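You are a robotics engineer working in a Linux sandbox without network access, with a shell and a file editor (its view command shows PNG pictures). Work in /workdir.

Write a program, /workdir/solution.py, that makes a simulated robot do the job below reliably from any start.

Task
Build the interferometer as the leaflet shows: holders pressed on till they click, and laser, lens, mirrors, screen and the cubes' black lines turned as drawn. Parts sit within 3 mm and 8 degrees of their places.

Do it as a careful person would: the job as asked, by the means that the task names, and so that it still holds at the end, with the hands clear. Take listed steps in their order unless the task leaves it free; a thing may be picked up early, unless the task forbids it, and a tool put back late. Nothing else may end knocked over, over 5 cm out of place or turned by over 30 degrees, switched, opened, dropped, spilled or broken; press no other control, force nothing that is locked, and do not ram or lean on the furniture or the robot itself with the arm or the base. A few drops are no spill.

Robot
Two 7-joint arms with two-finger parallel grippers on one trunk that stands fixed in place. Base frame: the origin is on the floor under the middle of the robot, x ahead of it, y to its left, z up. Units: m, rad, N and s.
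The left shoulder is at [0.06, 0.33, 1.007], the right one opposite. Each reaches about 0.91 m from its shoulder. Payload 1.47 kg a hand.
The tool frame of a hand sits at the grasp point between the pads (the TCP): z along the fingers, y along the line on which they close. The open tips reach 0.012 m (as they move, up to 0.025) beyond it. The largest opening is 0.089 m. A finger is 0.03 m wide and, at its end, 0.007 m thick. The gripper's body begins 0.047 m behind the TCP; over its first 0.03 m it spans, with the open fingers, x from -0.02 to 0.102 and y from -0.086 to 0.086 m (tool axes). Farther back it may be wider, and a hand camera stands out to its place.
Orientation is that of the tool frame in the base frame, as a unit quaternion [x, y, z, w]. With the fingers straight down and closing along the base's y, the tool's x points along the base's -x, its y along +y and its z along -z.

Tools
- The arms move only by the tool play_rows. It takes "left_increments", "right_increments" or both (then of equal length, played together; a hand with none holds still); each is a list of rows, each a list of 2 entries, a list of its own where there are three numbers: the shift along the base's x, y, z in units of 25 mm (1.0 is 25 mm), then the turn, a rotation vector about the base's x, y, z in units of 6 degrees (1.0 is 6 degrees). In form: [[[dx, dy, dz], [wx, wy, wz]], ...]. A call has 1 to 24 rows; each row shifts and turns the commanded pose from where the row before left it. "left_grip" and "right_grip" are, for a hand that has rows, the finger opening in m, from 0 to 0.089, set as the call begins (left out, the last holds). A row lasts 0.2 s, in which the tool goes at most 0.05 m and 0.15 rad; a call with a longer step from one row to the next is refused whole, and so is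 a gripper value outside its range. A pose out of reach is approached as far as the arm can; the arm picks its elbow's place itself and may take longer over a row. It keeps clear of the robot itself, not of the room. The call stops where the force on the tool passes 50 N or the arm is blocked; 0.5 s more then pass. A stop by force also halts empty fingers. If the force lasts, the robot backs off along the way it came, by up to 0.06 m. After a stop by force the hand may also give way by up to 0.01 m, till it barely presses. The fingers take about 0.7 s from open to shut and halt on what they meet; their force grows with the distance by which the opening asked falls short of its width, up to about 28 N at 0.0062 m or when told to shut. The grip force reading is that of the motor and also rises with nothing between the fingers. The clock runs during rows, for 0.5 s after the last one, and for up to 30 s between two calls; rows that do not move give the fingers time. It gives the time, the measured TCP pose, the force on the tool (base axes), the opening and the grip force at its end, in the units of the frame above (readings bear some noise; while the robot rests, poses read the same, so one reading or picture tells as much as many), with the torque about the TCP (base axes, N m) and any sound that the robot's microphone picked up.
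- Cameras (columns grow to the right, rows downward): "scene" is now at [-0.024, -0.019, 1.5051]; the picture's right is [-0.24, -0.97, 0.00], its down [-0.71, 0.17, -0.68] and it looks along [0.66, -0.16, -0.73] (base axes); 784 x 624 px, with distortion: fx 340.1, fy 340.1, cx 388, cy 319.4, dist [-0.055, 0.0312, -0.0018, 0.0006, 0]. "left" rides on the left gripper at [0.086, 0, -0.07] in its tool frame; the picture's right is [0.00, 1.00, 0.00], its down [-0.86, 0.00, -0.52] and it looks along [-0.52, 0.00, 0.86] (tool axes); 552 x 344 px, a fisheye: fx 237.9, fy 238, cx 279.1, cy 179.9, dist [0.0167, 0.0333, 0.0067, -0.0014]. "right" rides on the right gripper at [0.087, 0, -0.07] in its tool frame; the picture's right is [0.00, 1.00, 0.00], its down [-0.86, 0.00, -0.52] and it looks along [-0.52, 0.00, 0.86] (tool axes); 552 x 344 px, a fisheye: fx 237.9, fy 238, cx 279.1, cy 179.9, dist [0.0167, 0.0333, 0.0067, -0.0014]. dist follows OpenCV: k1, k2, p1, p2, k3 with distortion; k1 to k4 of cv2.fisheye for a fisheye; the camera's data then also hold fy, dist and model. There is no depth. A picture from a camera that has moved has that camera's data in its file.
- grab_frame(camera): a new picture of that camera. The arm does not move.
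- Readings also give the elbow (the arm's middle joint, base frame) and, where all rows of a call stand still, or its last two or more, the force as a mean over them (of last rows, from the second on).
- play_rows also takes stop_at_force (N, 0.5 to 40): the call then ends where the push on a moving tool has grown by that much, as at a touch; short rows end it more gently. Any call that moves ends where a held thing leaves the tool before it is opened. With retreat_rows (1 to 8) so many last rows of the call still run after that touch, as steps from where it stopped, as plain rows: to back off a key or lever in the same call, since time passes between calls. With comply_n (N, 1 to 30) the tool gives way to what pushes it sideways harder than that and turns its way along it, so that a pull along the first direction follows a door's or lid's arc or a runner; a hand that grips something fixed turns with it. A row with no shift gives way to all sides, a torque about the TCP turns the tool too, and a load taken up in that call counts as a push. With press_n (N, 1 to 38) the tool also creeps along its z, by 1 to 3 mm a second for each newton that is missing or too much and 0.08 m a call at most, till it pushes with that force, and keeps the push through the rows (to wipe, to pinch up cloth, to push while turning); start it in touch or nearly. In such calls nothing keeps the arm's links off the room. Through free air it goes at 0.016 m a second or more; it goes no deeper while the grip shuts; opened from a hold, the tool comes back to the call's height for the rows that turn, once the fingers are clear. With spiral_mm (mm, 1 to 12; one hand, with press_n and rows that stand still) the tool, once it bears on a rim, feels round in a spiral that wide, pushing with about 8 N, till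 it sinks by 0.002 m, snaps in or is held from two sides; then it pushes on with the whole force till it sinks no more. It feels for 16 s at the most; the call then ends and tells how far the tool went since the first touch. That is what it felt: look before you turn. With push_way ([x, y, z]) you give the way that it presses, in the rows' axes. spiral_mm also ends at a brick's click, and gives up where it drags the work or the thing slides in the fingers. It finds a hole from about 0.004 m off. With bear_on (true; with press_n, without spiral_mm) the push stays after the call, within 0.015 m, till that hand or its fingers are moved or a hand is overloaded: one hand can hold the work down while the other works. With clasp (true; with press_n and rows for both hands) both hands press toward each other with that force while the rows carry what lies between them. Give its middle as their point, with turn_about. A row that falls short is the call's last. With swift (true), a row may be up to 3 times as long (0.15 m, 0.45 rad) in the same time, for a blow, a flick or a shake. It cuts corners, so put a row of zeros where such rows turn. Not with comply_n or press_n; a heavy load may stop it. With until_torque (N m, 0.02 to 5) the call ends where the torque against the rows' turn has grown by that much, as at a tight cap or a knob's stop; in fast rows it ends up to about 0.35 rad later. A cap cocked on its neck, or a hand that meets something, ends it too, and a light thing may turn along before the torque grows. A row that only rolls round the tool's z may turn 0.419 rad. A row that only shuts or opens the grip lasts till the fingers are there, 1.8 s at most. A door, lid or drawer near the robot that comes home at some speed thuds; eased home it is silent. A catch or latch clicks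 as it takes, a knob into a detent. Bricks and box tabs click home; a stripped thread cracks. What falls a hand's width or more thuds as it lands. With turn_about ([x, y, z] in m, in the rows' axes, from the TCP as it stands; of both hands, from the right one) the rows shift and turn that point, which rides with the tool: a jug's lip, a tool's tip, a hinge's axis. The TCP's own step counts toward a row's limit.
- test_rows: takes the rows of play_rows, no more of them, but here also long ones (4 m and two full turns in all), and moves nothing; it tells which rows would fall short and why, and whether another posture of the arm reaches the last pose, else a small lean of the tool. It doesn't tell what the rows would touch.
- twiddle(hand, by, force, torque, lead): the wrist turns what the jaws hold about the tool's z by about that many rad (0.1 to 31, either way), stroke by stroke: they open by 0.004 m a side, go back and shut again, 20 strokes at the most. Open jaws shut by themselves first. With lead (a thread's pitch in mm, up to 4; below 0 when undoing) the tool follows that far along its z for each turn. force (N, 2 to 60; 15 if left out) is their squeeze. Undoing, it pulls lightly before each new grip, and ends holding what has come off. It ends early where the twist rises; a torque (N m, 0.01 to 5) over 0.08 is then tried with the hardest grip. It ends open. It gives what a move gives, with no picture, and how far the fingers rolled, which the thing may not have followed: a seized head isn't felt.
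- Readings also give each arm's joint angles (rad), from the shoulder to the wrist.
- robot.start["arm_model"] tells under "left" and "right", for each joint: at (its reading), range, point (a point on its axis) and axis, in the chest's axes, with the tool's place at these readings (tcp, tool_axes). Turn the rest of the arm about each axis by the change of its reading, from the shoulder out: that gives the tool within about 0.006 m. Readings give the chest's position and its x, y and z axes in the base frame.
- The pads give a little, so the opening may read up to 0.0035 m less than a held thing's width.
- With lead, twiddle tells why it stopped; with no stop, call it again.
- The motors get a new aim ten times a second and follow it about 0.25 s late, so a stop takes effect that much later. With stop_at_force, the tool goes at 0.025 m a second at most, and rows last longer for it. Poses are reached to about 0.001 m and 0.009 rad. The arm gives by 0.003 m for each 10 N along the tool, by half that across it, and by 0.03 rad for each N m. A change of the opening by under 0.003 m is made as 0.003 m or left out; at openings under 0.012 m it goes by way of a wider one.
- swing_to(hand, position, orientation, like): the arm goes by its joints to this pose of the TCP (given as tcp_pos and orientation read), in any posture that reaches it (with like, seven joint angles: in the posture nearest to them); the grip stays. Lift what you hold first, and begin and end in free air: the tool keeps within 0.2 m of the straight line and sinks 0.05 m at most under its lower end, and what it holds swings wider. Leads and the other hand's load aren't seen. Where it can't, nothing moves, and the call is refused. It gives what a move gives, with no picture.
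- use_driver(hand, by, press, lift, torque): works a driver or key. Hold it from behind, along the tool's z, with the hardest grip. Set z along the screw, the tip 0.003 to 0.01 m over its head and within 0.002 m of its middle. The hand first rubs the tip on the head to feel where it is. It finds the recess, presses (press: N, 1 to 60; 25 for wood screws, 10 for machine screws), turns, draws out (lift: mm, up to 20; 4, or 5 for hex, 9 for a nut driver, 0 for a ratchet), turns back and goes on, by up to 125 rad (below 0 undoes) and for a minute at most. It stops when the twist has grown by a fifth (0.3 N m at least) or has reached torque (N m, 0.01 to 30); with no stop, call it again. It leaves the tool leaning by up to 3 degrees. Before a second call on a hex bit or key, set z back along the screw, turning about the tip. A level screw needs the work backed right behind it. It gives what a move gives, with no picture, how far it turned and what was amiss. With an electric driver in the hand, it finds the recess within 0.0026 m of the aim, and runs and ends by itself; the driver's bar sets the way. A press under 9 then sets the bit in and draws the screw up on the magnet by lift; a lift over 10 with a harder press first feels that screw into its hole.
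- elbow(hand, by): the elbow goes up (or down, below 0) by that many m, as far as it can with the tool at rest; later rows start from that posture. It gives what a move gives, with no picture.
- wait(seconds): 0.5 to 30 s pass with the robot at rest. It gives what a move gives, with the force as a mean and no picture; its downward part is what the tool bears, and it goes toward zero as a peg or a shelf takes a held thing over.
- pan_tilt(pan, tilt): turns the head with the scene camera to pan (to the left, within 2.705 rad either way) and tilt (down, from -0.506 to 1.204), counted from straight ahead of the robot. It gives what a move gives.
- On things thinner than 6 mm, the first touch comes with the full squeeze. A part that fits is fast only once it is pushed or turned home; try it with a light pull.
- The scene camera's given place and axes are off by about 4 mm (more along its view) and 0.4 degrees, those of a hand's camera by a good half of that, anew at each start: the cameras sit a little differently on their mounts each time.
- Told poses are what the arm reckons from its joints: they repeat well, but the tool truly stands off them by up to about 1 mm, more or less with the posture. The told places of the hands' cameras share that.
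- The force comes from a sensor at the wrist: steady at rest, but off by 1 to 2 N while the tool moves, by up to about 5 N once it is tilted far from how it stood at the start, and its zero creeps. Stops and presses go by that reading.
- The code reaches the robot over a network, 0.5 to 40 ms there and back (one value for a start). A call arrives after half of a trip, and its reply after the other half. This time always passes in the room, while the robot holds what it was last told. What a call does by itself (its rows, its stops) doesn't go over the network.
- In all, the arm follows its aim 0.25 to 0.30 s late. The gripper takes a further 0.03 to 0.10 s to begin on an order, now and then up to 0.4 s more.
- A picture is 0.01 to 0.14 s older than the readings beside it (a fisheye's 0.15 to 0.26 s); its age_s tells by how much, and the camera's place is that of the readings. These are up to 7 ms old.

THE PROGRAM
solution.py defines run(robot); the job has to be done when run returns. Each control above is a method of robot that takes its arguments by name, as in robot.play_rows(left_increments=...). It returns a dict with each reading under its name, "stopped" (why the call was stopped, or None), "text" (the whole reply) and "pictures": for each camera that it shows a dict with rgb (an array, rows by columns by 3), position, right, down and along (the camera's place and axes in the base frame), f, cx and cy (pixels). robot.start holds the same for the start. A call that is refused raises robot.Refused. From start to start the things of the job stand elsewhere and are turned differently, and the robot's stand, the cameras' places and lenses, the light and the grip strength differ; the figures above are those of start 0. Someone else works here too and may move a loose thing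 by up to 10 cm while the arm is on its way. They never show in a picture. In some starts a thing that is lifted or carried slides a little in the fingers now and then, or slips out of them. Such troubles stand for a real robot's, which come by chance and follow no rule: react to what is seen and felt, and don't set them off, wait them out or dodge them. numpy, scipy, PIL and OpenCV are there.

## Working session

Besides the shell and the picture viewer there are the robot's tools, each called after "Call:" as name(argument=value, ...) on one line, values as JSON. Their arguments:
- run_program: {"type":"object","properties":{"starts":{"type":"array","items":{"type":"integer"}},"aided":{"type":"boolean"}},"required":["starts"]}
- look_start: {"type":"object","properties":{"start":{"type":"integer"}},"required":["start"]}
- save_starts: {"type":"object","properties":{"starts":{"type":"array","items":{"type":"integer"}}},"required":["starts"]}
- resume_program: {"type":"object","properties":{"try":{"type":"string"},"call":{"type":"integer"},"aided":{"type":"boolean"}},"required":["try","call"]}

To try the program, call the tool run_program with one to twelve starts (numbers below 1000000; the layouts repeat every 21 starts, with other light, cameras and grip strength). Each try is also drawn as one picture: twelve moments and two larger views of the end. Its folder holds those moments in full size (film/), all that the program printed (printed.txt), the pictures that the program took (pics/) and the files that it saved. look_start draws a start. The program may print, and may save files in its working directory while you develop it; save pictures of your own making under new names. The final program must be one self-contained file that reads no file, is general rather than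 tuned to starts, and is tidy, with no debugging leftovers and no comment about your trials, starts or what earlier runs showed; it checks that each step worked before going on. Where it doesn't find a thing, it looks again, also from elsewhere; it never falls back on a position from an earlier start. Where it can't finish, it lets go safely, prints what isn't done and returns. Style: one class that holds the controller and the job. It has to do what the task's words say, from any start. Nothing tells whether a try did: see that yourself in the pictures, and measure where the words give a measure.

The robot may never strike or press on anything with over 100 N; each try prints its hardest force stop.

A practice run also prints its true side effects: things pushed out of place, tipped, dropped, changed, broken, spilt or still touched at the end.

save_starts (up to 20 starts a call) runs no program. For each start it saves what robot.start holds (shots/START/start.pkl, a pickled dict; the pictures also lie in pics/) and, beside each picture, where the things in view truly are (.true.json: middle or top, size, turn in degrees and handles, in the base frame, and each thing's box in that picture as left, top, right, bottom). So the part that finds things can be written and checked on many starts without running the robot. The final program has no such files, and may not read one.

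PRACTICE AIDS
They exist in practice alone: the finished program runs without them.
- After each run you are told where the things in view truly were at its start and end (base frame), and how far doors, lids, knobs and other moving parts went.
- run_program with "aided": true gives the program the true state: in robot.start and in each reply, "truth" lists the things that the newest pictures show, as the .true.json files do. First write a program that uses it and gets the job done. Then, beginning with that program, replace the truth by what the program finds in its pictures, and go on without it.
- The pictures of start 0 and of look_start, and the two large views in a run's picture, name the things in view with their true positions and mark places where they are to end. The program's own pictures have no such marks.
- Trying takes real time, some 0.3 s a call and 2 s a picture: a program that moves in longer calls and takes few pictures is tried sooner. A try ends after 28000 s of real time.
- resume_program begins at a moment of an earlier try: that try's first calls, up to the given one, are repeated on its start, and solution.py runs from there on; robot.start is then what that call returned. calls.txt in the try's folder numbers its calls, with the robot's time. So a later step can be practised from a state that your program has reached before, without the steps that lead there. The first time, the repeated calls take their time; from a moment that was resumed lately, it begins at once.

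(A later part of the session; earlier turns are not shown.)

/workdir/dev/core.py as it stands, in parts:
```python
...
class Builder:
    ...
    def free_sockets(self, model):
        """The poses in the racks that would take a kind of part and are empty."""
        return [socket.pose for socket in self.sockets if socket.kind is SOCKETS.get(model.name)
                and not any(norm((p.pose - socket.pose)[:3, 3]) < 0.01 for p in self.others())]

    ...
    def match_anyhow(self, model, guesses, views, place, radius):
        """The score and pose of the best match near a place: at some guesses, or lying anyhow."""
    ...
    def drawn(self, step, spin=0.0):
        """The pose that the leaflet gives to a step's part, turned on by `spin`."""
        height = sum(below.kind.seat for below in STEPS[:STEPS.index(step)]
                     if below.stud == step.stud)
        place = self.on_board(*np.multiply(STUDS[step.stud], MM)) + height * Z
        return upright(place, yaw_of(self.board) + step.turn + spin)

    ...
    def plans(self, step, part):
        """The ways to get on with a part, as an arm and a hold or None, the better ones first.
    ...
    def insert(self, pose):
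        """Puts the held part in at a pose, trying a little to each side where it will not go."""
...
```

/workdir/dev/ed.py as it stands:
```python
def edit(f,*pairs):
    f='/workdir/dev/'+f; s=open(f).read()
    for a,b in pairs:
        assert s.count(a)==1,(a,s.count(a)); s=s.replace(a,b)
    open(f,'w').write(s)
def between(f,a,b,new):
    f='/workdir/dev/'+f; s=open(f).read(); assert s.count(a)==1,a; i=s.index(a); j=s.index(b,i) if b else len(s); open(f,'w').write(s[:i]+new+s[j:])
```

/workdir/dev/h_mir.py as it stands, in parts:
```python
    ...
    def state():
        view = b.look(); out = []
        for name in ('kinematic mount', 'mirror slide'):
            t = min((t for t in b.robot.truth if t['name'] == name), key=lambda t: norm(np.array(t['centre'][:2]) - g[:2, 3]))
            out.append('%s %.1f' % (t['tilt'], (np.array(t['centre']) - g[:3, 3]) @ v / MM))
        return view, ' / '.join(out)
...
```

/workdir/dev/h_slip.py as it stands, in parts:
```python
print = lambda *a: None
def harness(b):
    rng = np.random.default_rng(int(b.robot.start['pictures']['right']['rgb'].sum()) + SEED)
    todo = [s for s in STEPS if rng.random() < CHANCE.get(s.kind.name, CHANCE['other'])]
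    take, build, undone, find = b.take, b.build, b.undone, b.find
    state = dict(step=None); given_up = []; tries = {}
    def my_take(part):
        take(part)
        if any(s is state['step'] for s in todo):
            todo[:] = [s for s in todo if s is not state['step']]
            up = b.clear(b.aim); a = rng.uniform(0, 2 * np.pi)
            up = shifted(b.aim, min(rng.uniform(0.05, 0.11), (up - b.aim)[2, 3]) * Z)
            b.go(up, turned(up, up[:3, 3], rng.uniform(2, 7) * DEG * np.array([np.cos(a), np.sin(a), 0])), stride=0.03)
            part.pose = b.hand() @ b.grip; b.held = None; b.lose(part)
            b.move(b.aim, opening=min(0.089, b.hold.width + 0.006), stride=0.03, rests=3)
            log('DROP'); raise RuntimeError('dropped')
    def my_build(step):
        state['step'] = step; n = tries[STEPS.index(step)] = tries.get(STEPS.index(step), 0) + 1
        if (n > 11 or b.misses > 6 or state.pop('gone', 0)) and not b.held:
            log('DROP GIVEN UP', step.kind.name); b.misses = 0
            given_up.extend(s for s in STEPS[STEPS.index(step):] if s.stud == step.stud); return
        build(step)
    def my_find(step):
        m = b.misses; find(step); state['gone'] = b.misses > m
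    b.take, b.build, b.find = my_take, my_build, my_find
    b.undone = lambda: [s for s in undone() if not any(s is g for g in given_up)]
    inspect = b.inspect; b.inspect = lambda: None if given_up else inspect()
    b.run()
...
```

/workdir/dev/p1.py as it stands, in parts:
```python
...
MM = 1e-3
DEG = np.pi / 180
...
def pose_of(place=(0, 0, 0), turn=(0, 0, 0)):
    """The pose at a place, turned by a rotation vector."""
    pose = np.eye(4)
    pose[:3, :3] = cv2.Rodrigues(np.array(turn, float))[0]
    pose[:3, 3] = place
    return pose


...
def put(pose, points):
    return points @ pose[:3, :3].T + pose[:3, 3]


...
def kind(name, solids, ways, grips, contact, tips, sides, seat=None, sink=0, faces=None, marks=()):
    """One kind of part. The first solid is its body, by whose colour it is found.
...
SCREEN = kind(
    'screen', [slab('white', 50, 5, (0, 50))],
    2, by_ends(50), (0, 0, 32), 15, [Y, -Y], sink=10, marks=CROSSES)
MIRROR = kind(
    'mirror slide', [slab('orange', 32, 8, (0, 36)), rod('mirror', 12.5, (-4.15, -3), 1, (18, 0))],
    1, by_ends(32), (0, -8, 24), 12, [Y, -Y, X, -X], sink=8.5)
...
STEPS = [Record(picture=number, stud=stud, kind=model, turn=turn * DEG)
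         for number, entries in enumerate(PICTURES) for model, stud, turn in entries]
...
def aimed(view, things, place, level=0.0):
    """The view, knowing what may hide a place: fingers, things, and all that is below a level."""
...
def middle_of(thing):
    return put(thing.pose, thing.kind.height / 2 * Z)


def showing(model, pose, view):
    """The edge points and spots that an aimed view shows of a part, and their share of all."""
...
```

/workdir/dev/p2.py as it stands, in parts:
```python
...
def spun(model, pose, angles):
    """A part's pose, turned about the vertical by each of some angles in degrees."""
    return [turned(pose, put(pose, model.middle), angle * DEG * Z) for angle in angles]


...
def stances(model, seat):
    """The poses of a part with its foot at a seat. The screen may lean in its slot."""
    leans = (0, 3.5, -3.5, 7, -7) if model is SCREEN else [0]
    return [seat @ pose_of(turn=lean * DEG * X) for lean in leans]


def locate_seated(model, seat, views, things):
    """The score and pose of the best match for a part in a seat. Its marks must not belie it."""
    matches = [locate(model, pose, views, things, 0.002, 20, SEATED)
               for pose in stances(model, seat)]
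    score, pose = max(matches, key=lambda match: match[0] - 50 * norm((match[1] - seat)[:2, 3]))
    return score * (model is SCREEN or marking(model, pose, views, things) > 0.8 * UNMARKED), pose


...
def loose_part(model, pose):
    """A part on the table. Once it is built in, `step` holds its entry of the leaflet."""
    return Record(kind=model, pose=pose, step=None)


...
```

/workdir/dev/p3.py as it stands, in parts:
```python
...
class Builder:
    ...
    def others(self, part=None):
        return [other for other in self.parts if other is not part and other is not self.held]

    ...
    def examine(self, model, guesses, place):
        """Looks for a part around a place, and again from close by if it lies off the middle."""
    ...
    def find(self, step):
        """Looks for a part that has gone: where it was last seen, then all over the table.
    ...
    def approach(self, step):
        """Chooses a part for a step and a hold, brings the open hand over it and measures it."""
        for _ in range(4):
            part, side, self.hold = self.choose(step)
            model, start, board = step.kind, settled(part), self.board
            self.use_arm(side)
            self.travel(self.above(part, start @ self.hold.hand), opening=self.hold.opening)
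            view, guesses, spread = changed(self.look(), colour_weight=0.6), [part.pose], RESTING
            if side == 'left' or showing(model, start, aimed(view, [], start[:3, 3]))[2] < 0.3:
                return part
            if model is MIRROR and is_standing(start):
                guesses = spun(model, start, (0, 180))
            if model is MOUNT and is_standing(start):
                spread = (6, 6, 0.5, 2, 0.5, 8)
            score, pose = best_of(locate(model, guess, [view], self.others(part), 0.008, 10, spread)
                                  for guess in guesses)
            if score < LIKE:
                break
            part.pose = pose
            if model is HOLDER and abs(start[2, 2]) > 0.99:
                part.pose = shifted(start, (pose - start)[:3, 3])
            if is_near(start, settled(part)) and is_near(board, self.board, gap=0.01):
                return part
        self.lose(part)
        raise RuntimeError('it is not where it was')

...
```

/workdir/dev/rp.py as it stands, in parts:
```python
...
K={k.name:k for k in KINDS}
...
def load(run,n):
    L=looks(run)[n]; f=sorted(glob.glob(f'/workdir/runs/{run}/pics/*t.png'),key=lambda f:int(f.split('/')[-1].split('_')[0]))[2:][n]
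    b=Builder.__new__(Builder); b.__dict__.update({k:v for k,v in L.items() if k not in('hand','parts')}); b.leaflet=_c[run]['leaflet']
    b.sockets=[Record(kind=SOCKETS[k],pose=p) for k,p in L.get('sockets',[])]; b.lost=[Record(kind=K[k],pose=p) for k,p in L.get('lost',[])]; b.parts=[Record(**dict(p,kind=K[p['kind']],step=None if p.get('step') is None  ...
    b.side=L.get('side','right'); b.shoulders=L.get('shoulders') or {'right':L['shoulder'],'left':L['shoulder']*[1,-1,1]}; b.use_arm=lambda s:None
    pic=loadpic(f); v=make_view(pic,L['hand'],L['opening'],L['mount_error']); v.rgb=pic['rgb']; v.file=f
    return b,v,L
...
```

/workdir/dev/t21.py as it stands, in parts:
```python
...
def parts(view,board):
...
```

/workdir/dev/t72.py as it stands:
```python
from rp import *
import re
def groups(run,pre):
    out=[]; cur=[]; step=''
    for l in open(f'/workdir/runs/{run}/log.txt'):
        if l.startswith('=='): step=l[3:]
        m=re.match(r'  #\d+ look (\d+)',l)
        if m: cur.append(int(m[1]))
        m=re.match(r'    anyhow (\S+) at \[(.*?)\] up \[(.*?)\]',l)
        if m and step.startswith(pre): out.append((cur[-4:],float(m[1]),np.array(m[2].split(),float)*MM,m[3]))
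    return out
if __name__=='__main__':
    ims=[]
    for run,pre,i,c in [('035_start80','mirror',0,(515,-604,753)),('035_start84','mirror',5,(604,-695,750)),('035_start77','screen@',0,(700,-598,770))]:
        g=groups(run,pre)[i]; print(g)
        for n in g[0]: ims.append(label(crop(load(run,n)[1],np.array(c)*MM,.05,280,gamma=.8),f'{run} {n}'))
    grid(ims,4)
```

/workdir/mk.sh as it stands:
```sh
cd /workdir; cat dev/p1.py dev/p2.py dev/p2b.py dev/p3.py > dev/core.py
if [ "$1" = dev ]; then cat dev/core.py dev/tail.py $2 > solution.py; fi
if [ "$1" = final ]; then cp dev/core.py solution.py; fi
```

```bash
cd /workdir && cat > /tmp/e4.py <<'EOF'
import sys; sys.path.insert(0,'/workdir/dev')
from ed import *
between('p2.py','def stances(','def locate_seated(','''def stances(model, seat):
    """The poses of a part in a seat: the screen may lean, and a mirror may face the wrong way."""
    if model is SCREEN:
        return [seat @ pose_of(turn=lean * DEG * X) for lean in (0, 3.5, -3.5, 7, -7)]
    return spun(model, seat, (0, 180) if model is MIRROR else [0])


''')
EOF
python3 /tmp/e4.py && sh mk.sh; python3 dev/lint.py; export OMP_NUM_THREADS=1 OPENBLAS_NUM_THREADS=1; cd dev; cat > t80.py <<'EOF'
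# replay match_anyhow on recorded groups
from t72 import *
jobs=[a.split(':') for a in sys.argv[1:]]
for r,pre,i in jobs:
    run='035_start'+r if '_' not in r else r; k=next(K[n] for n in K if (n+'@').startswith(pre))
    ns,s,c,up=groups(run,pre)[int(i)]
    b,_,L=load(run,ns[3]); views=[load(run,n)[1] for n in ns]
    st=next(s for s in STEPS if s.kind.name+'@'+s.stud==L['step'])
    lost=[p for p in b.lost if p.kind is k]
    guesses=[p.pose for p in lost]
    for seat in [b.drawn(st)]+b.free_sockets(k): guesses+=stances(k,seat)
    place=np.array([*middle_of(lost[0])[:2],b.level+.02]); t=time.time()
    sc,p=b.match_anyhow(k,guesses,views,place,.16)
    print(r,pre,i,'old',s,(c/MM).round(),up,'| new %.2f'%sc,(put(p,k.middle)/MM).round(),p[2,:3].round(2),'%.0fs'%(time.time()-t),end=' ',flush=True)
    part=loose_part(k,p); b.parts.append(part); b.lost=[]; t=time.time(); b.misses=0
    for side,h in b.plans(st,part):
        if h: print(side,'cost %.1f w%.0f'%(h.cost,h.width/MM),'' if h.stopover is None else ('stop',(h.stopover[:3,3]/MM).round().tolist(),h.stopover[2,:3].round(1).tolist()),'%.0fs'%(time.time()-t)); break
    else: print('no plan')
EOF
(python3 t80.py 81:beam:0 81:beam:1 84:beam:0 84:laser@:0 79:laser@:0 80:mirror:0 81:mirror:1 78:mirror:2 > /tmp/o1 2>&1 & python3 t80.py 77:screen@:0 76:screen@:0 78:screen@:0 78:screen@:2 79:screen@:0 81:screen@:0 81:screen@:3 81:screen@:4 > /tmp/o2 2>&1; wait); cat /tmp/o1 /tmp/o2
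```

```text
unused globals []
unknown attrs set() unused set()
long lines []
81 beam 0 old 0.67 [ 522. -188.  752.] -0.00 0.00 -1.00 | new 0.56 [ 522. -188.  752.] [-0.01  0.    1.  ] 7s right cost 0.0 w25  0s
81 beam 1 old 0.73 [ 560. -149.  752.] 0.01 0.02 -1.00 | new 0.69 [ 560. -149.  752.] [-0.  1.  0.] 7s right cost 14.2 w25 ('stop', [620.0, -670.0, 740.0], [0.0, 0.0, 1.0]) 1s
84 beam 0 old 0.62 [ 593. -297.  770.] -0.01 -0.02 -1.00 | new 0.59 [ 593. -297.  770.] [-0.01 -1.    0.02] 8s no plan
84 laser@ 0 old 0.47 [ 530. -384.  754.] -0.03 0.98 0.19 | new 0.67 [ 531. -383.  752.] [-0.  0. -1.] 9s right cost 31.1 w18 ('stop', [594.0, -701.0, 765.0], [1.0, 0.0, 0.0]) 4s
79 laser@ 0 old 0.62 [ 484. -331.  748.] -0.01 1.00 0.07 | new 0.62 [ 484. -331.  748.] [-0.01  1.    0.07] 8s right cost 18.5 w60 ('stop', [540.0, -750.0, 739.0], [0.0, 0.0, 1.0]) 0s
80 mirror 0 old 0.26 [ 535. -608.  763.] 0.00 0.00 1.00 | new 0.52 [ 516. -604.  753.] [-0. -1. -0.] 12s right cost 21.0 w32 ('stop', [540.0, -730.0, 740.0], [0.0, 0.0, 1.0]) 0s
81 mirror 1 old 0.73 [ 619. -407.  758.] 0.00 0.00 1.00 | new 0.73 [ 619. -407.  758.] [0. 0. 1.] 7s right cost 0.1 w32  0s
78 mirror 2 old 0.78 [ 579. -710.  757.] -0.02 -0.02 1.00 | new 0.78 [ 579. -710.  757.] [-0.01 -0.02  1.  ] 7s right cost 0.3 w32  0s
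77 screen@ 0 old 0.2 [ 605. -596.  759.] 0.41 -0.89 0.22 | new 0.50 [ 694. -599.  770.] [0.01 0.28 0.96] 56s right cost 3.6 w50  0s
76 screen@ 0 old 0.47 [ 744. -565.  750.] -0.01 -0.94 0.35 | new 0.58 [ 743. -565.  750.] [0.01 0.96 0.27] 5s right cost 15.3 w50  1s
78 screen@ 0 old 0.51 [ 703. -627.  752.] 0.18 0.95 0.24 | new 0.67 [ 703. -627.  752.] [0.19 0.95 0.24] 5s right cost 32.2 w50 ('stop', [520.0, -85.0, 742.0], [0.0, 1.0, 0.0]) 2s
78 screen@ 2 old 0.69 [ 580. -710.  742.] 0.00 1.00 -0.00 | new 0.74 [ 581. -710.  742.] [-0.  1. -0.] 5s right cost 14.3 w50  0s
79 screen@ 0 old 0.63 [ 684. -726.  741.] -0.00 1.00 -0.00 | new 0.69 [ 684. -726.  741.] [-0. -1.  0.] 14s right cost 37.8 w50 ('stop', [562.0, -737.0, 741.0], [0.0, -1.0, 0.0]) 7s
81 screen@ 0 old 0.32 [ 704. -564.  751.] -0.01 -0.99 0.15 | new 0.64 [ 703. -564.  752.] [-0.01 -0.98  0.18] 5s right cost 38.2 w50 ('stop', [582.0, -122.0, 742.0], [0.0, -1.0, 0.0]) 6s
81 screen@ 3 old 0.61 [554. -99. 742.] 0.01 -1.00 0.00 | new 0.67 [554. -99. 742.] [-0.01  1.    0.  ] 4s right cost 29.9 w50 ('stop', [728.0, -550.0, 744.0], [0.0, 0.0, 1.0]) 6s
81 screen@ 4 old 0.56 [ 561. -352.  765.] 0.00 -0.00 1.00 | new 0.29 [ 561. -352.  765.] [ 0. -0.  1.] 44s right cost 3.1 w50  0s
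```

```bash
cd /workdir; python3 dev/brief.py -s 035_start84 | grep beam | cut -c1-250; grep -n "CHANCE\|SEED" dev/h_slip.py
```

```text
beamspl@firstc A.75 L2 DROP !! dropped
beamspl@firstc any.62 any.61 found at [593 -296 770] up [-0.00 1.00 0.03] !! none was found that can be taken
beamspl@firstc any.58 found at [592 -297 770] up [0.00 -1.00 -0.03] fi.00(1.6,0.3,-10.8|0.3) !! it is not where it was
beamspl@firstc any.59 found at [592 -296 770] up [0.01 1.00 0.02] !! none was found that can be taken
beamspl@firstc any.61 found at [593 -296 770] up [0.01 -1.00 0.02] !! none was found that can be taken
beamspl@firstc any.59 found at [592 -297 770] up [1.00 0.00 -0.03] fi.00(-0.3,1.5,-10.8|0.3) !! it is not where it was
beamspl@firstc any.59 found at [593 -297 770] up [-1.00 -0.02 0.02] fi.39 L6 STOPOVER right w0 [541 -282 769] up [-1.0 -0.0 0.0]
beamspl@firstc any.62 any.67 found at [546 -295 753] up [0.00 0.00 -1.00] L42 STOPOVER left w25 [620 30 765] up [0.0 0.0 -1.0] SET_DOWN
beamspl@firstc any.70 found at [619 29 753] up [0.00 0.00 -1.00] fi.84 L54 STOPOVER right w25 [611 -464 752] up [0.0 1.0 0.0] SET_DOWN
beamspl@firstc any.74 found at [600 -471 753] up [-0.00 -0.01 -1.00] fi.76 L42 STOPOVER right w25 [606 -679 752] up [-1.0 0.0 0.0] SET_DOWN
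beamspl@firstc any.75 found at [601 -690 753] up [-0.00 -0.01 -1.00] fi.88 L66 STOPOVER right w25 [611 -684 752] up [0.0 1.0 0.0] SET_DOWN DROP GIVEN UP beam splitter cube
4:    rng = np.random.default_rng(int(b.robot.start['pictures']['right']['rgb'].sum()) + SEED)
5:    todo = [s for s in STEPS if rng.random() < CHANCE.get(s.kind.name, CHANCE['other'])]
30:SEED = 5
31:CHANCE = {"holder": 0.12, "screen clip": 0.3, "screen": 0.5, "other": 0.25}
```

```bash
cd /workdir; cat > /tmp/e4.py <<'EOF'
import sys; sys.path.insert(0,'/workdir/dev')
from ed import *
edit('p3.py',("""            if side == 'left' or showing(model, start, aimed(view, [], start[:3, 3]))[2] < 0.3:
""","""            shown = showing(model, start, aimed(view, self.others(part), start[:3, 3]))[2]
            if side == 'left' or shown < 0.3:
"""))
edit('h_slip.py',("SEED = 5","SEED = 6"),('CHANCE = {"holder": 0.12, "screen clip": 0.3, "screen": 0.5, "other": 0.25}','CHANCE = {"beam splitter cube": 0.7, "laser": 0.4, "screen": 1, "mirror slide": 0.4, "other": 0}'),
("""        m = b.misses; find(step);""","""        state['n'] = 0; m = b.misses; find(step);"""),
("""    b.take, b.build, b.find = ""","""    examine = b.examine
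    def my_examine(*a):
        state['n'] += 1
        return examine(*a) if state['n'] <= 3 else (0, None)
    b.examine = my_examine
    b.take, b.build, b.find = """))
EOF
python3 /tmp/e4.py && sh mk.sh dev dev/h_slip.py; python3 dev/lint.py; df -h /workdir | tail -1
```

```text
unused globals []
unknown attrs set() unused set()
long lines []
/dev/vda        252G  5.9G   76G   8% /
```

Call:
run_program(starts=[85,86,87,88,89,90,91,92])

```text
start 85: the program ran to its end; ended at 1370 s after 615 calls; force stops 1, the hardest at 50 N; side effects: none; picture: runs/036_start85/film.png
truly, at the start (base frame, m): breadboard middle [0.735, -0.158, 0.752], turned -93.0 degrees; laser cradle middle [0.707, 0.138, 0.773], turned -84.0 degrees; lens post middle [0.717, 0.048, 0.785], turned -84.0 degrees; cube table middle [0.573, 0.033, 0.773], turned -84.0 degrees; kinematic mount middle [0.655, 0.042, 0.783], turned -84.0 degrees; kinematic mount middle [0.646, 0.131, 0.783], turned -84.0 degrees; cube table middle [0.788, 0.056, 0.773], turned -84.0 degrees; screen clip middle [0.564, 0.123, 0.775], turned -84.0 degrees; laser module middle [0.569, -0.284, 0.752], turned -95.0 degrees; beam splitter cube middle [0.551, -0.099, 0.752], turned -56.0 degrees; mirror slide middle [0.647, -0.529, 0.763], turned -84.0 degrees; beam splitter cube middle [0.569, -0.211, 0.752], turned -94.0 degrees; mirror slide middle [0.711, -0.522, 0.763], turned -84.0 degrees; viewing screen middle [0.776, -0.516, 0.77], turned -84.0 degrees; click-on post holder middle [0.629, -0.373, 0.761], turned -111.0 degrees; click-on post holder middle [0.688, -0.363, 0.761], turned -84.0 degrees
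truly, at the end (base frame, m): breadboard middle [0.734, -0.158, 0.752], turned -93.0 degrees; laser cradle middle [0.663, -0.043, 0.797], turned -93.0 degrees; lens post middle [0.659, -0.118, 0.809], turned -3.0 degrees; cube table middle [0.656, -0.192, 0.797], turned -2.0 degrees; kinematic mount middle [0.646, -0.274, 0.807], turned 133.0 degrees; kinematic mount middle [0.738, -0.19, 0.807], turned -48.0 degrees; cube table middle [0.727, -0.27, 0.797], turned -2.0 degrees; screen clip middle [0.803, -0.274, 0.799], turned -92.0 degrees; laser module middle [0.662, -0.047, 0.832], turned -93.0 degrees; beam splitter cube middle [0.656, -0.192, 0.832], turned -92.0 degrees; mirror slide middle [0.652, -0.268, 0.838], turned 133.0 degrees; beam splitter cube middle [0.726, -0.27, 0.833], turned -92.0 degrees; mirror slide middle [0.731, -0.196, 0.838], turned -48.0 degrees; viewing screen middle [0.894, -0.52, 0.742], turned -62.0 degrees; click-on post holder middle [0.656, -0.192, 0.778], turned -93.0 degrees; click-on post holder middle [0.731, -0.196, 0.778], turned -62.0 degrees

start 86: the program ran to its end; ended at 1219 s after 563 calls; force stops 1, the hardest at 50 N; side effects: none; picture: runs/036_start86/film.png
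truly, at the start (base frame, m): breadboard middle [0.705, -0.244, 0.752], turned -90.0 degrees; laser cradle middle [0.752, 0.04, 0.773], turned -94.0 degrees; lens post middle [0.746, -0.05, 0.785], turned -94.0 degrees; cube table middle [0.602, -0.04, 0.773], turned -94.0 degrees; kinematic mount middle [0.684, -0.045, 0.783], turned -94.0 degrees; kinematic mount middle [0.691, 0.044, 0.783], turned -94.0 degrees; cube table middle [0.818, -0.055, 0.773], turned -94.0 degrees; screen clip middle [0.609, 0.05, 0.775], turned -94.0 degrees; laser module middle [0.542, -0.328, 0.752], turned -86.0 degrees; beam splitter cube middle [0.551, -0.14, 0.752], turned -93.0 degrees; mirror slide middle [0.577, -0.606, 0.763], turned -94.0 degrees; beam splitter cube middle [0.544, -0.186, 0.752], turned -94.0 degrees; mirror slide middle [0.642, -0.611, 0.763], turned -94.0 degrees; viewing screen middle [0.707, -0.616, 0.77], turned -94.0 degrees; click-on post holder middle [0.574, -0.443, 0.761], turned -84.0 degrees; click-on post holder middle [0.633, -0.439, 0.761], turned -78.0 degrees
truly, at the end (base frame, m): breadboard middle [0.705, -0.244, 0.752], turned -90.0 degrees; laser cradle middle [0.629, -0.131, 0.797], turned -91.0 degrees; lens post middle [0.628, -0.206, 0.809], turned 0.0 degrees; cube table middle [0.628, -0.281, 0.797], turned -91.0 degrees; kinematic mount middle [0.621, -0.363, 0.807], turned 134.0 degrees; kinematic mount middle [0.709, -0.276, 0.807], turned -45.0 degrees; cube table middle [0.703, -0.357, 0.797], turned 180.0 degrees; screen clip middle [0.777, -0.357, 0.799], turned -90.0 degrees; laser module middle [0.629, -0.136, 0.832], turned -91.0 degrees; beam splitter cube middle [0.628, -0.281, 0.832], turned -91.0 degrees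; mirror slide middle [0.703, -0.282, 0.838], turned -45.0 degrees; beam splitter cube middle [0.703, -0.357, 0.832], turned 90.0 degrees; mirror slide middle [0.627, -0.356, 0.838], turned -46.0 degrees; viewing screen middle [0.778, -0.357, 0.845], turned -90.0 degrees; click-on post holder middle [0.629, -0.131, 0.778], turned -50.0 degrees; click-on post holder middle [0.628, -0.281, 0.778], turned -55.0 degrees

start 87: the program ran to its end; ended at 1303 s after 611 calls; force stops 0; side effects: none; picture: runs/036_start87/film.png
truly, at the start (base frame, m): breadboard middle [0.742, -0.148, 0.752], turned -86.0 degrees; laser cradle middle [0.71, 0.161, 0.773], turned -85.0 degrees; lens post middle [0.718, 0.072, 0.785], turned -85.0 degrees; cube table middle [0.575, 0.059, 0.773], turned -85.0 degrees; kinematic mount middle [0.657, 0.066, 0.783], turned -85.0 degrees; kinematic mount middle [0.649, 0.156, 0.783], turned -85.0 degrees; cube table middle [0.79, 0.078, 0.773], turned -85.0 degrees; screen clip middle [0.567, 0.149, 0.775], turned -85.0 degrees; laser module middle [0.598, -0.237, 0.752], turned -93.0 degrees; beam splitter cube middle [0.583, -0.073, 0.752], turned -120.0 degrees; mirror slide middle [0.641, -0.504, 0.763], turned -85.0 degrees; beam splitter cube middle [0.565, -0.134, 0.752], turned -71.0 degrees; mirror slide middle [0.705, -0.499, 0.763], turned -85.0 degrees; viewing screen middle [0.77, -0.493, 0.77], turned -85.0 degrees; click-on post holder middle [0.564, -0.336, 0.761], turned -63.0 degrees; click-on post holder middle [0.631, -0.359, 0.761], turned -52.0 degrees
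truly, at the end (base frame, m): breadboard middle [0.742, -0.148, 0.752], turned -86.0 degrees; laser cradle middle [0.657, -0.042, 0.797], turned -85.0 degrees; lens post middle [0.662, -0.117, 0.809], turned 4.0 degrees; cube table middle [0.749, -0.261, 0.797], turned -86.0 degrees; kinematic mount middle [0.668, -0.273, 0.807], turned 137.0 degrees; kinematic mount middle [0.749, -0.18, 0.807], turned -41.0 degrees; cube table middle [0.668, -0.192, 0.797], turned 4.0 degrees; screen clip middle [0.824, -0.255, 0.799], turned -85.0 degrees; laser module middle [0.657, -0.047, 0.832], turned -85.0 degrees; beam splitter cube middle [0.668, -0.192, 0.832], turned -86.0 degrees; mirror slide middle [0.743, -0.186, 0.838], turned -41.0 degrees; beam splitter cube middle [0.749, -0.26, 0.832], turned -86.0 degrees; mirror slide middle [0.674, -0.267, 0.838], turned 137.0 degrees; viewing screen middle [0.823, -0.255, 0.845], turned 95.0 degrees; click-on post holder middle [0.657, -0.042, 0.778], turned -34.0 degrees; click-on post holder middle [0.668, -0.192, 0.778], turned -75.0 degrees

start 88: the program ran to its end; ended at 2042 s after 1013 calls; force stops 0; side effects: none; picture: runs/036_start88/film.png
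truly, at the start (base frame, m): breadboard middle [0.743, -0.281, 0.752], turned -94.0 degrees; laser cradle middle [0.736, 0.042, 0.773], turned -93.0 degrees; lens post middle [0.73, -0.048, 0.785], turned -93.0 degrees; cube table middle [0.587, -0.04, 0.773], turned -93.0 degrees; kinematic mount middle [0.668, -0.045, 0.783], turned -93.0 degrees; kinematic mount middle [0.674, 0.045, 0.783], turned -93.0 degrees; cube table middle [0.802, -0.053, 0.773], turned -93.0 degrees; screen clip middle [0.592, 0.05, 0.775], turned -93.0 degrees; laser module middle [0.592, -0.377, 0.752], turned -94.0 degrees; beam splitter cube middle [0.593, -0.249, 0.752], turned -118.0 degrees; mirror slide middle [0.568, -0.607, 0.763], turned -93.0 degrees; beam splitter cube middle [0.544, -0.322, 0.752], turned -74.0 degrees; mirror slide middle [0.633, -0.61, 0.763], turned -93.0 degrees; viewing screen middle [0.698, -0.614, 0.77], turned -93.0 degrees; click-on post holder middle [0.543, -0.47, 0.761], turned -99.0 degrees; click-on post holder middle [0.61, -0.462, 0.761], turned -97.0 degrees
truly, at the end (base frame, m): breadboard middle [0.743, -0.281, 0.752], turned -94.0 degrees; laser cradle middle [0.675, -0.163, 0.797], turned -95.0 degrees; lens post middle [0.669, -0.237, 0.809], turned -4.0 degrees; cube table middle [0.663, -0.312, 0.797], turned -94.0 degrees; kinematic mount middle [0.651, -0.393, 0.807], turned 131.0 degrees; kinematic mount middle [0.744, -0.312, 0.807], turned -49.0 degrees; cube table middle [0.732, -0.392, 0.797], turned 85.0 degrees; screen clip middle [0.807, -0.398, 0.799], turned -94.0 degrees; laser module middle [0.675, -0.168, 0.832], turned -95.0 degrees; beam splitter cube middle [0.663, -0.312, 0.832], turned 86.0 degrees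; mirror slide middle [0.657, -0.387, 0.838], turned 131.0 degrees; beam splitter cube middle [0.732, -0.392, 0.832], turned -95.0 degrees; mirror slide middle [0.738, -0.318, 0.838], turned -49.0 degrees; viewing screen middle [0.807, -0.398, 0.845], turned -116.0 degrees; click-on post holder middle [0.663, -0.312, 0.778], turned -73.0 degrees; click-on post holder middle [0.738, -0.318, 0.778], turned -96.0 degrees

start 89: the program ran to its end; ended at 1688 s after 664 calls; force stops 0; side effects: mz cube0 broken; picture: runs/036_start89/film.png
truly, at the start (base frame, m): breadboard middle [0.671, -0.311, 0.752], turned -103.0 degrees; laser cradle middle [0.717, -0.004, 0.773], turned -98.0 degrees; lens post middle [0.705, -0.093, 0.785], turned -98.0 degrees; cube table middle [0.563, -0.075, 0.773], turned -98.0 degrees; kinematic mount middle [0.644, -0.085, 0.783], turned -98.0 degrees; kinematic mount middle [0.656, 0.004, 0.783], turned -98.0 degrees; cube table middle [0.777, -0.103, 0.773], turned -98.0 degrees; screen clip middle [0.575, 0.015, 0.775], turned -98.0 degrees; laser module middle [0.485, -0.361, 0.752], turned -99.0 degrees; beam splitter cube middle [0.516, -0.145, 0.752], turned -106.0 degrees; mirror slide middle [0.503, -0.639, 0.763], turned -98.0 degrees; beam splitter cube middle [0.517, -0.278, 0.752], turned -107.0 degrees; mirror slide middle [0.568, -0.647, 0.763], turned -98.0 degrees; viewing screen middle [0.632, -0.656, 0.77], turned -98.0 degrees; click-on post holder middle [0.515, -0.491, 0.761], turned -116.0 degrees; click-on post holder middle [0.568, -0.509, 0.761], turned -93.0 degrees
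truly, at the end (base frame, m): breadboard middle [0.671, -0.311, 0.752], turned -103.0 degrees; laser cradle middle [0.621, -0.184, 0.797], turned -103.0 degrees; lens post middle [0.604, -0.257, 0.809], turned -12.0 degrees; cube table middle [0.588, -0.33, 0.797], turned -13.0 degrees; kinematic mount middle [0.564, -0.408, 0.807], turned 123.0 degrees; kinematic mount middle [0.669, -0.342, 0.808], turned -58.0 degrees; cube table middle [0.632, -0.483, 0.763], turned -9.0 degrees; screen clip middle [0.718, -0.437, 0.799], turned -103.0 degrees; laser module middle [0.621, -0.189, 0.832], turned -103.0 degrees; beam splitter cube middle [6.584, -5.817, -60.006], turned 2.0 degrees; mirror slide middle [0.661, -0.347, 0.839], turned -58.0 degrees; beam splitter cube middle [0.622, -0.597, 0.752], turned -169.0 degrees; mirror slide middle [0.602, -0.396, 0.763], turned -72.0 degrees; viewing screen middle [0.718, -0.437, 0.845], turned 77.0 degrees; click-on post holder middle [0.605, -0.257, 0.778], turned -95.0 degrees; click-on post holder middle [0.571, -0.403, 0.778], turned -72.0 degrees

start 90: the program ran to its end; ended at 1660 s after 706 calls; force stops 0; side effects: none; picture: runs/036_start90/film.png
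truly, at the start (base frame, m): breadboard middle [0.727, -0.193, 0.752], turned -88.0 degrees; laser cradle middle [0.714, 0.111, 0.773], turned -88.0 degrees; lens post middle [0.717, 0.021, 0.785], turned -88.0 degrees; cube table middle [0.573, 0.016, 0.773], turned -88.0 degrees; kinematic mount middle [0.655, 0.019, 0.783], turned -88.0 degrees; kinematic mount middle [0.652, 0.109, 0.783], turned -88.0 degrees; cube table middle [0.789, 0.024, 0.773], turned -88.0 degrees; screen clip middle [0.57, 0.106, 0.775], turned -88.0 degrees; laser module middle [0.538, -0.262, 0.752], turned -108.0 degrees; beam splitter cube middle [0.543, -0.111, 0.752], turned -106.0 degrees; mirror slide middle [0.61, -0.55, 0.763], turned -88.0 degrees; beam splitter cube middle [0.541, -0.18, 0.752], turned -58.0 degrees; mirror slide middle [0.675, -0.548, 0.763], turned -88.0 degrees; viewing screen middle [0.74, -0.545, 0.77], turned -88.0 degrees; click-on post holder middle [0.597, -0.382, 0.761], turned -88.0 degrees; click-on post holder middle [0.657, -0.406, 0.761], turned -93.0 degrees
truly, at the end (base frame, m): breadboard middle [0.727, -0.193, 0.752], turned -88.0 degrees; laser cradle middle [0.646, -0.084, 0.797], turned -88.0 degrees; lens post middle [0.649, -0.159, 0.809], turned 2.0 degrees; cube table middle [0.652, -0.234, 0.797], turned 2.0 degrees; kinematic mount middle [0.649, -0.315, 0.807], turned 137.0 degrees; kinematic mount middle [0.733, -0.224, 0.807], turned -43.0 degrees; cube table middle [0.729, -0.306, 0.797], turned -178.0 degrees; screen clip middle [0.805, -0.303, 0.799], turned -88.0 degrees; laser module middle [0.647, -0.088, 0.832], turned -88.0 degrees; beam splitter cube middle [0.73, -0.306, 0.832], turned 92.0 degrees; mirror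 slide middle [0.655, -0.309, 0.838], turned 137.0 degrees; beam splitter cube middle [0.652, -0.234, 0.832], turned -88.0 degrees; mirror slide middle [0.727, -0.23, 0.838], turned -43.0 degrees; viewing screen middle [0.702, -0.431, 0.742], turned 151.0 degrees; click-on post holder middle [0.646, -0.084, 0.778], turned -77.0 degrees; click-on post holder middle [0.652, -0.234, 0.778], turned -85.0 degrees

start 91: the program ran to its end; ended at 961 s after 455 calls; force stops 1, the hardest at 50 N; side effects: none; picture: runs/036_start91/film.png
truly, at the start (base frame, m): breadboard middle [0.746, -0.167, 0.752], turned -96.0 degrees; laser cradle middle [0.708, 0.13, 0.773], turned -85.0 degrees; lens post middle [0.716, 0.04, 0.785], turned -85.0 degrees; cube table middle [0.573, 0.026, 0.773], turned -85.0 degrees; kinematic mount middle [0.655, 0.034, 0.783], turned -85.0 degrees; kinematic mount middle [0.646, 0.124, 0.783], turned -85.0 degrees; cube table middle [0.788, 0.047, 0.773], turned -85.0 degrees; screen clip middle [0.565, 0.116, 0.775], turned -85.0 degrees; laser module middle [0.564, -0.291, 0.752], turned -84.0 degrees; beam splitter cube middle [0.558, -0.078, 0.752], turned -65.0 degrees; mirror slide middle [0.641, -0.537, 0.763], turned -85.0 degrees; beam splitter cube middle [0.568, -0.183, 0.752], turned -84.0 degrees; mirror slide middle [0.706, -0.531, 0.763], turned -85.0 degrees; viewing screen middle [0.77, -0.524, 0.77], turned -85.0 degrees; click-on post holder middle [0.57, -0.381, 0.761], turned -103.0 degrees; click-on post holder middle [0.64, -0.396, 0.761], turned -63.0 degrees
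truly, at the end (base frame, m): breadboard middle [0.746, -0.167, 0.752], turned -96.0 degrees; laser cradle middle [0.682, -0.047, 0.797], turned -96.0 degrees; lens post middle [0.674, -0.122, 0.809], turned -6.0 degrees; cube table middle [0.666, -0.196, 0.797], turned -6.0 degrees; kinematic mount middle [0.651, -0.276, 0.807], turned 129.0 degrees; kinematic mount middle [0.747, -0.199, 0.807], turned -52.0 degrees; cube table middle [0.732, -0.279, 0.797], turned -6.0 degrees; screen clip middle [0.807, -0.287, 0.799], turned -96.0 degrees; laser module middle [0.682, -0.052, 0.832], turned -96.0 degrees; beam splitter cube middle [0.733, -0.279, 0.832], turned -96.0 degrees; mirror slide middle [0.658, -0.271, 0.838], turned 129.0 degrees; beam splitter cube middle [0.667, -0.196, 0.832], turned -96.0 degrees; mirror slide middle [0.74, -0.205, 0.838], turned -52.0 degrees; viewing screen middle [0.807, -0.287, 0.845], turned 84.0 degrees; click-on post holder middle [0.682, -0.047, 0.778], turned -54.0 degrees; click-on post holder middle [0.666, -0.196, 0.778], turned -48.0 degrees

start 92: the program ran to its end; ended at 1023 s after 512 calls; force stops 1, the hardest at 52 N; side effects: none; picture: runs/036_start92/film.png
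truly, at the start (base frame, m): breadboard middle [0.741, -0.235, 0.752], turned -86.0 degrees; laser cradle middle [0.719, 0.075, 0.773], turned -89.0 degrees; lens post middle [0.72, -0.015, 0.785], turned -89.0 degrees; cube table middle [0.576, -0.017, 0.773], turned -89.0 degrees; kinematic mount middle [0.658, -0.016, 0.783], turned -89.0 degrees; kinematic mount middle [0.657, 0.074, 0.783], turned -89.0 degrees; cube table middle [0.792, -0.014, 0.773], turned -89.0 degrees; screen clip middle [0.575, 0.073, 0.775], turned -89.0 degrees; laser module middle [0.549, -0.317, 0.752], turned -69.0 degrees; beam splitter cube middle [0.557, -0.102, 0.752], turned -109.0 degrees; mirror slide middle [0.599, -0.584, 0.763], turned -89.0 degrees; beam splitter cube middle [0.572, -0.248, 0.752], turned -80.0 degrees; mirror slide middle [0.664, -0.583, 0.763], turned -89.0 degrees; viewing screen middle [0.729, -0.582, 0.77], turned -89.0 degrees; click-on post holder middle [0.562, -0.441, 0.761], turned -118.0 degrees; click-on post holder middle [0.633, -0.429, 0.761], turned -103.0 degrees
truly, at the end (base frame, m): breadboard middle [0.741, -0.235, 0.752], turned -86.0 degrees; laser cradle middle [0.655, -0.129, 0.797], turned -85.0 degrees; lens post middle [0.661, -0.204, 0.809], turned 5.0 degrees; cube table middle [0.667, -0.278, 0.797], turned 4.0 degrees; kinematic mount middle [0.667, -0.36, 0.807], turned 139.0 degrees; kinematic mount middle [0.747, -0.266, 0.807], turned -41.0 degrees; cube table middle [0.747, -0.347, 0.797], turned -174.0 degrees; screen clip middle [0.822, -0.341, 0.799], turned -86.0 degrees; laser module middle [0.656, -0.135, 0.832], turned -85.0 degrees; beam splitter cube middle [0.667, -0.278, 0.832], turned 94.0 degrees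; mirror slide middle [0.673, -0.354, 0.838], turned 139.0 degrees; beam splitter cube middle [0.746, -0.346, 0.833], turned -84.0 degrees; mirror slide middle [0.742, -0.273, 0.838], turned -41.0 degrees; viewing screen middle [0.822, -0.341, 0.845], turned 94.0 degrees; click-on post holder middle [0.655, -0.129, 0.778], turned -90.0 degrees; click-on post holder middle [0.673, -0.353, 0.778], turned -161.0 degrees
```

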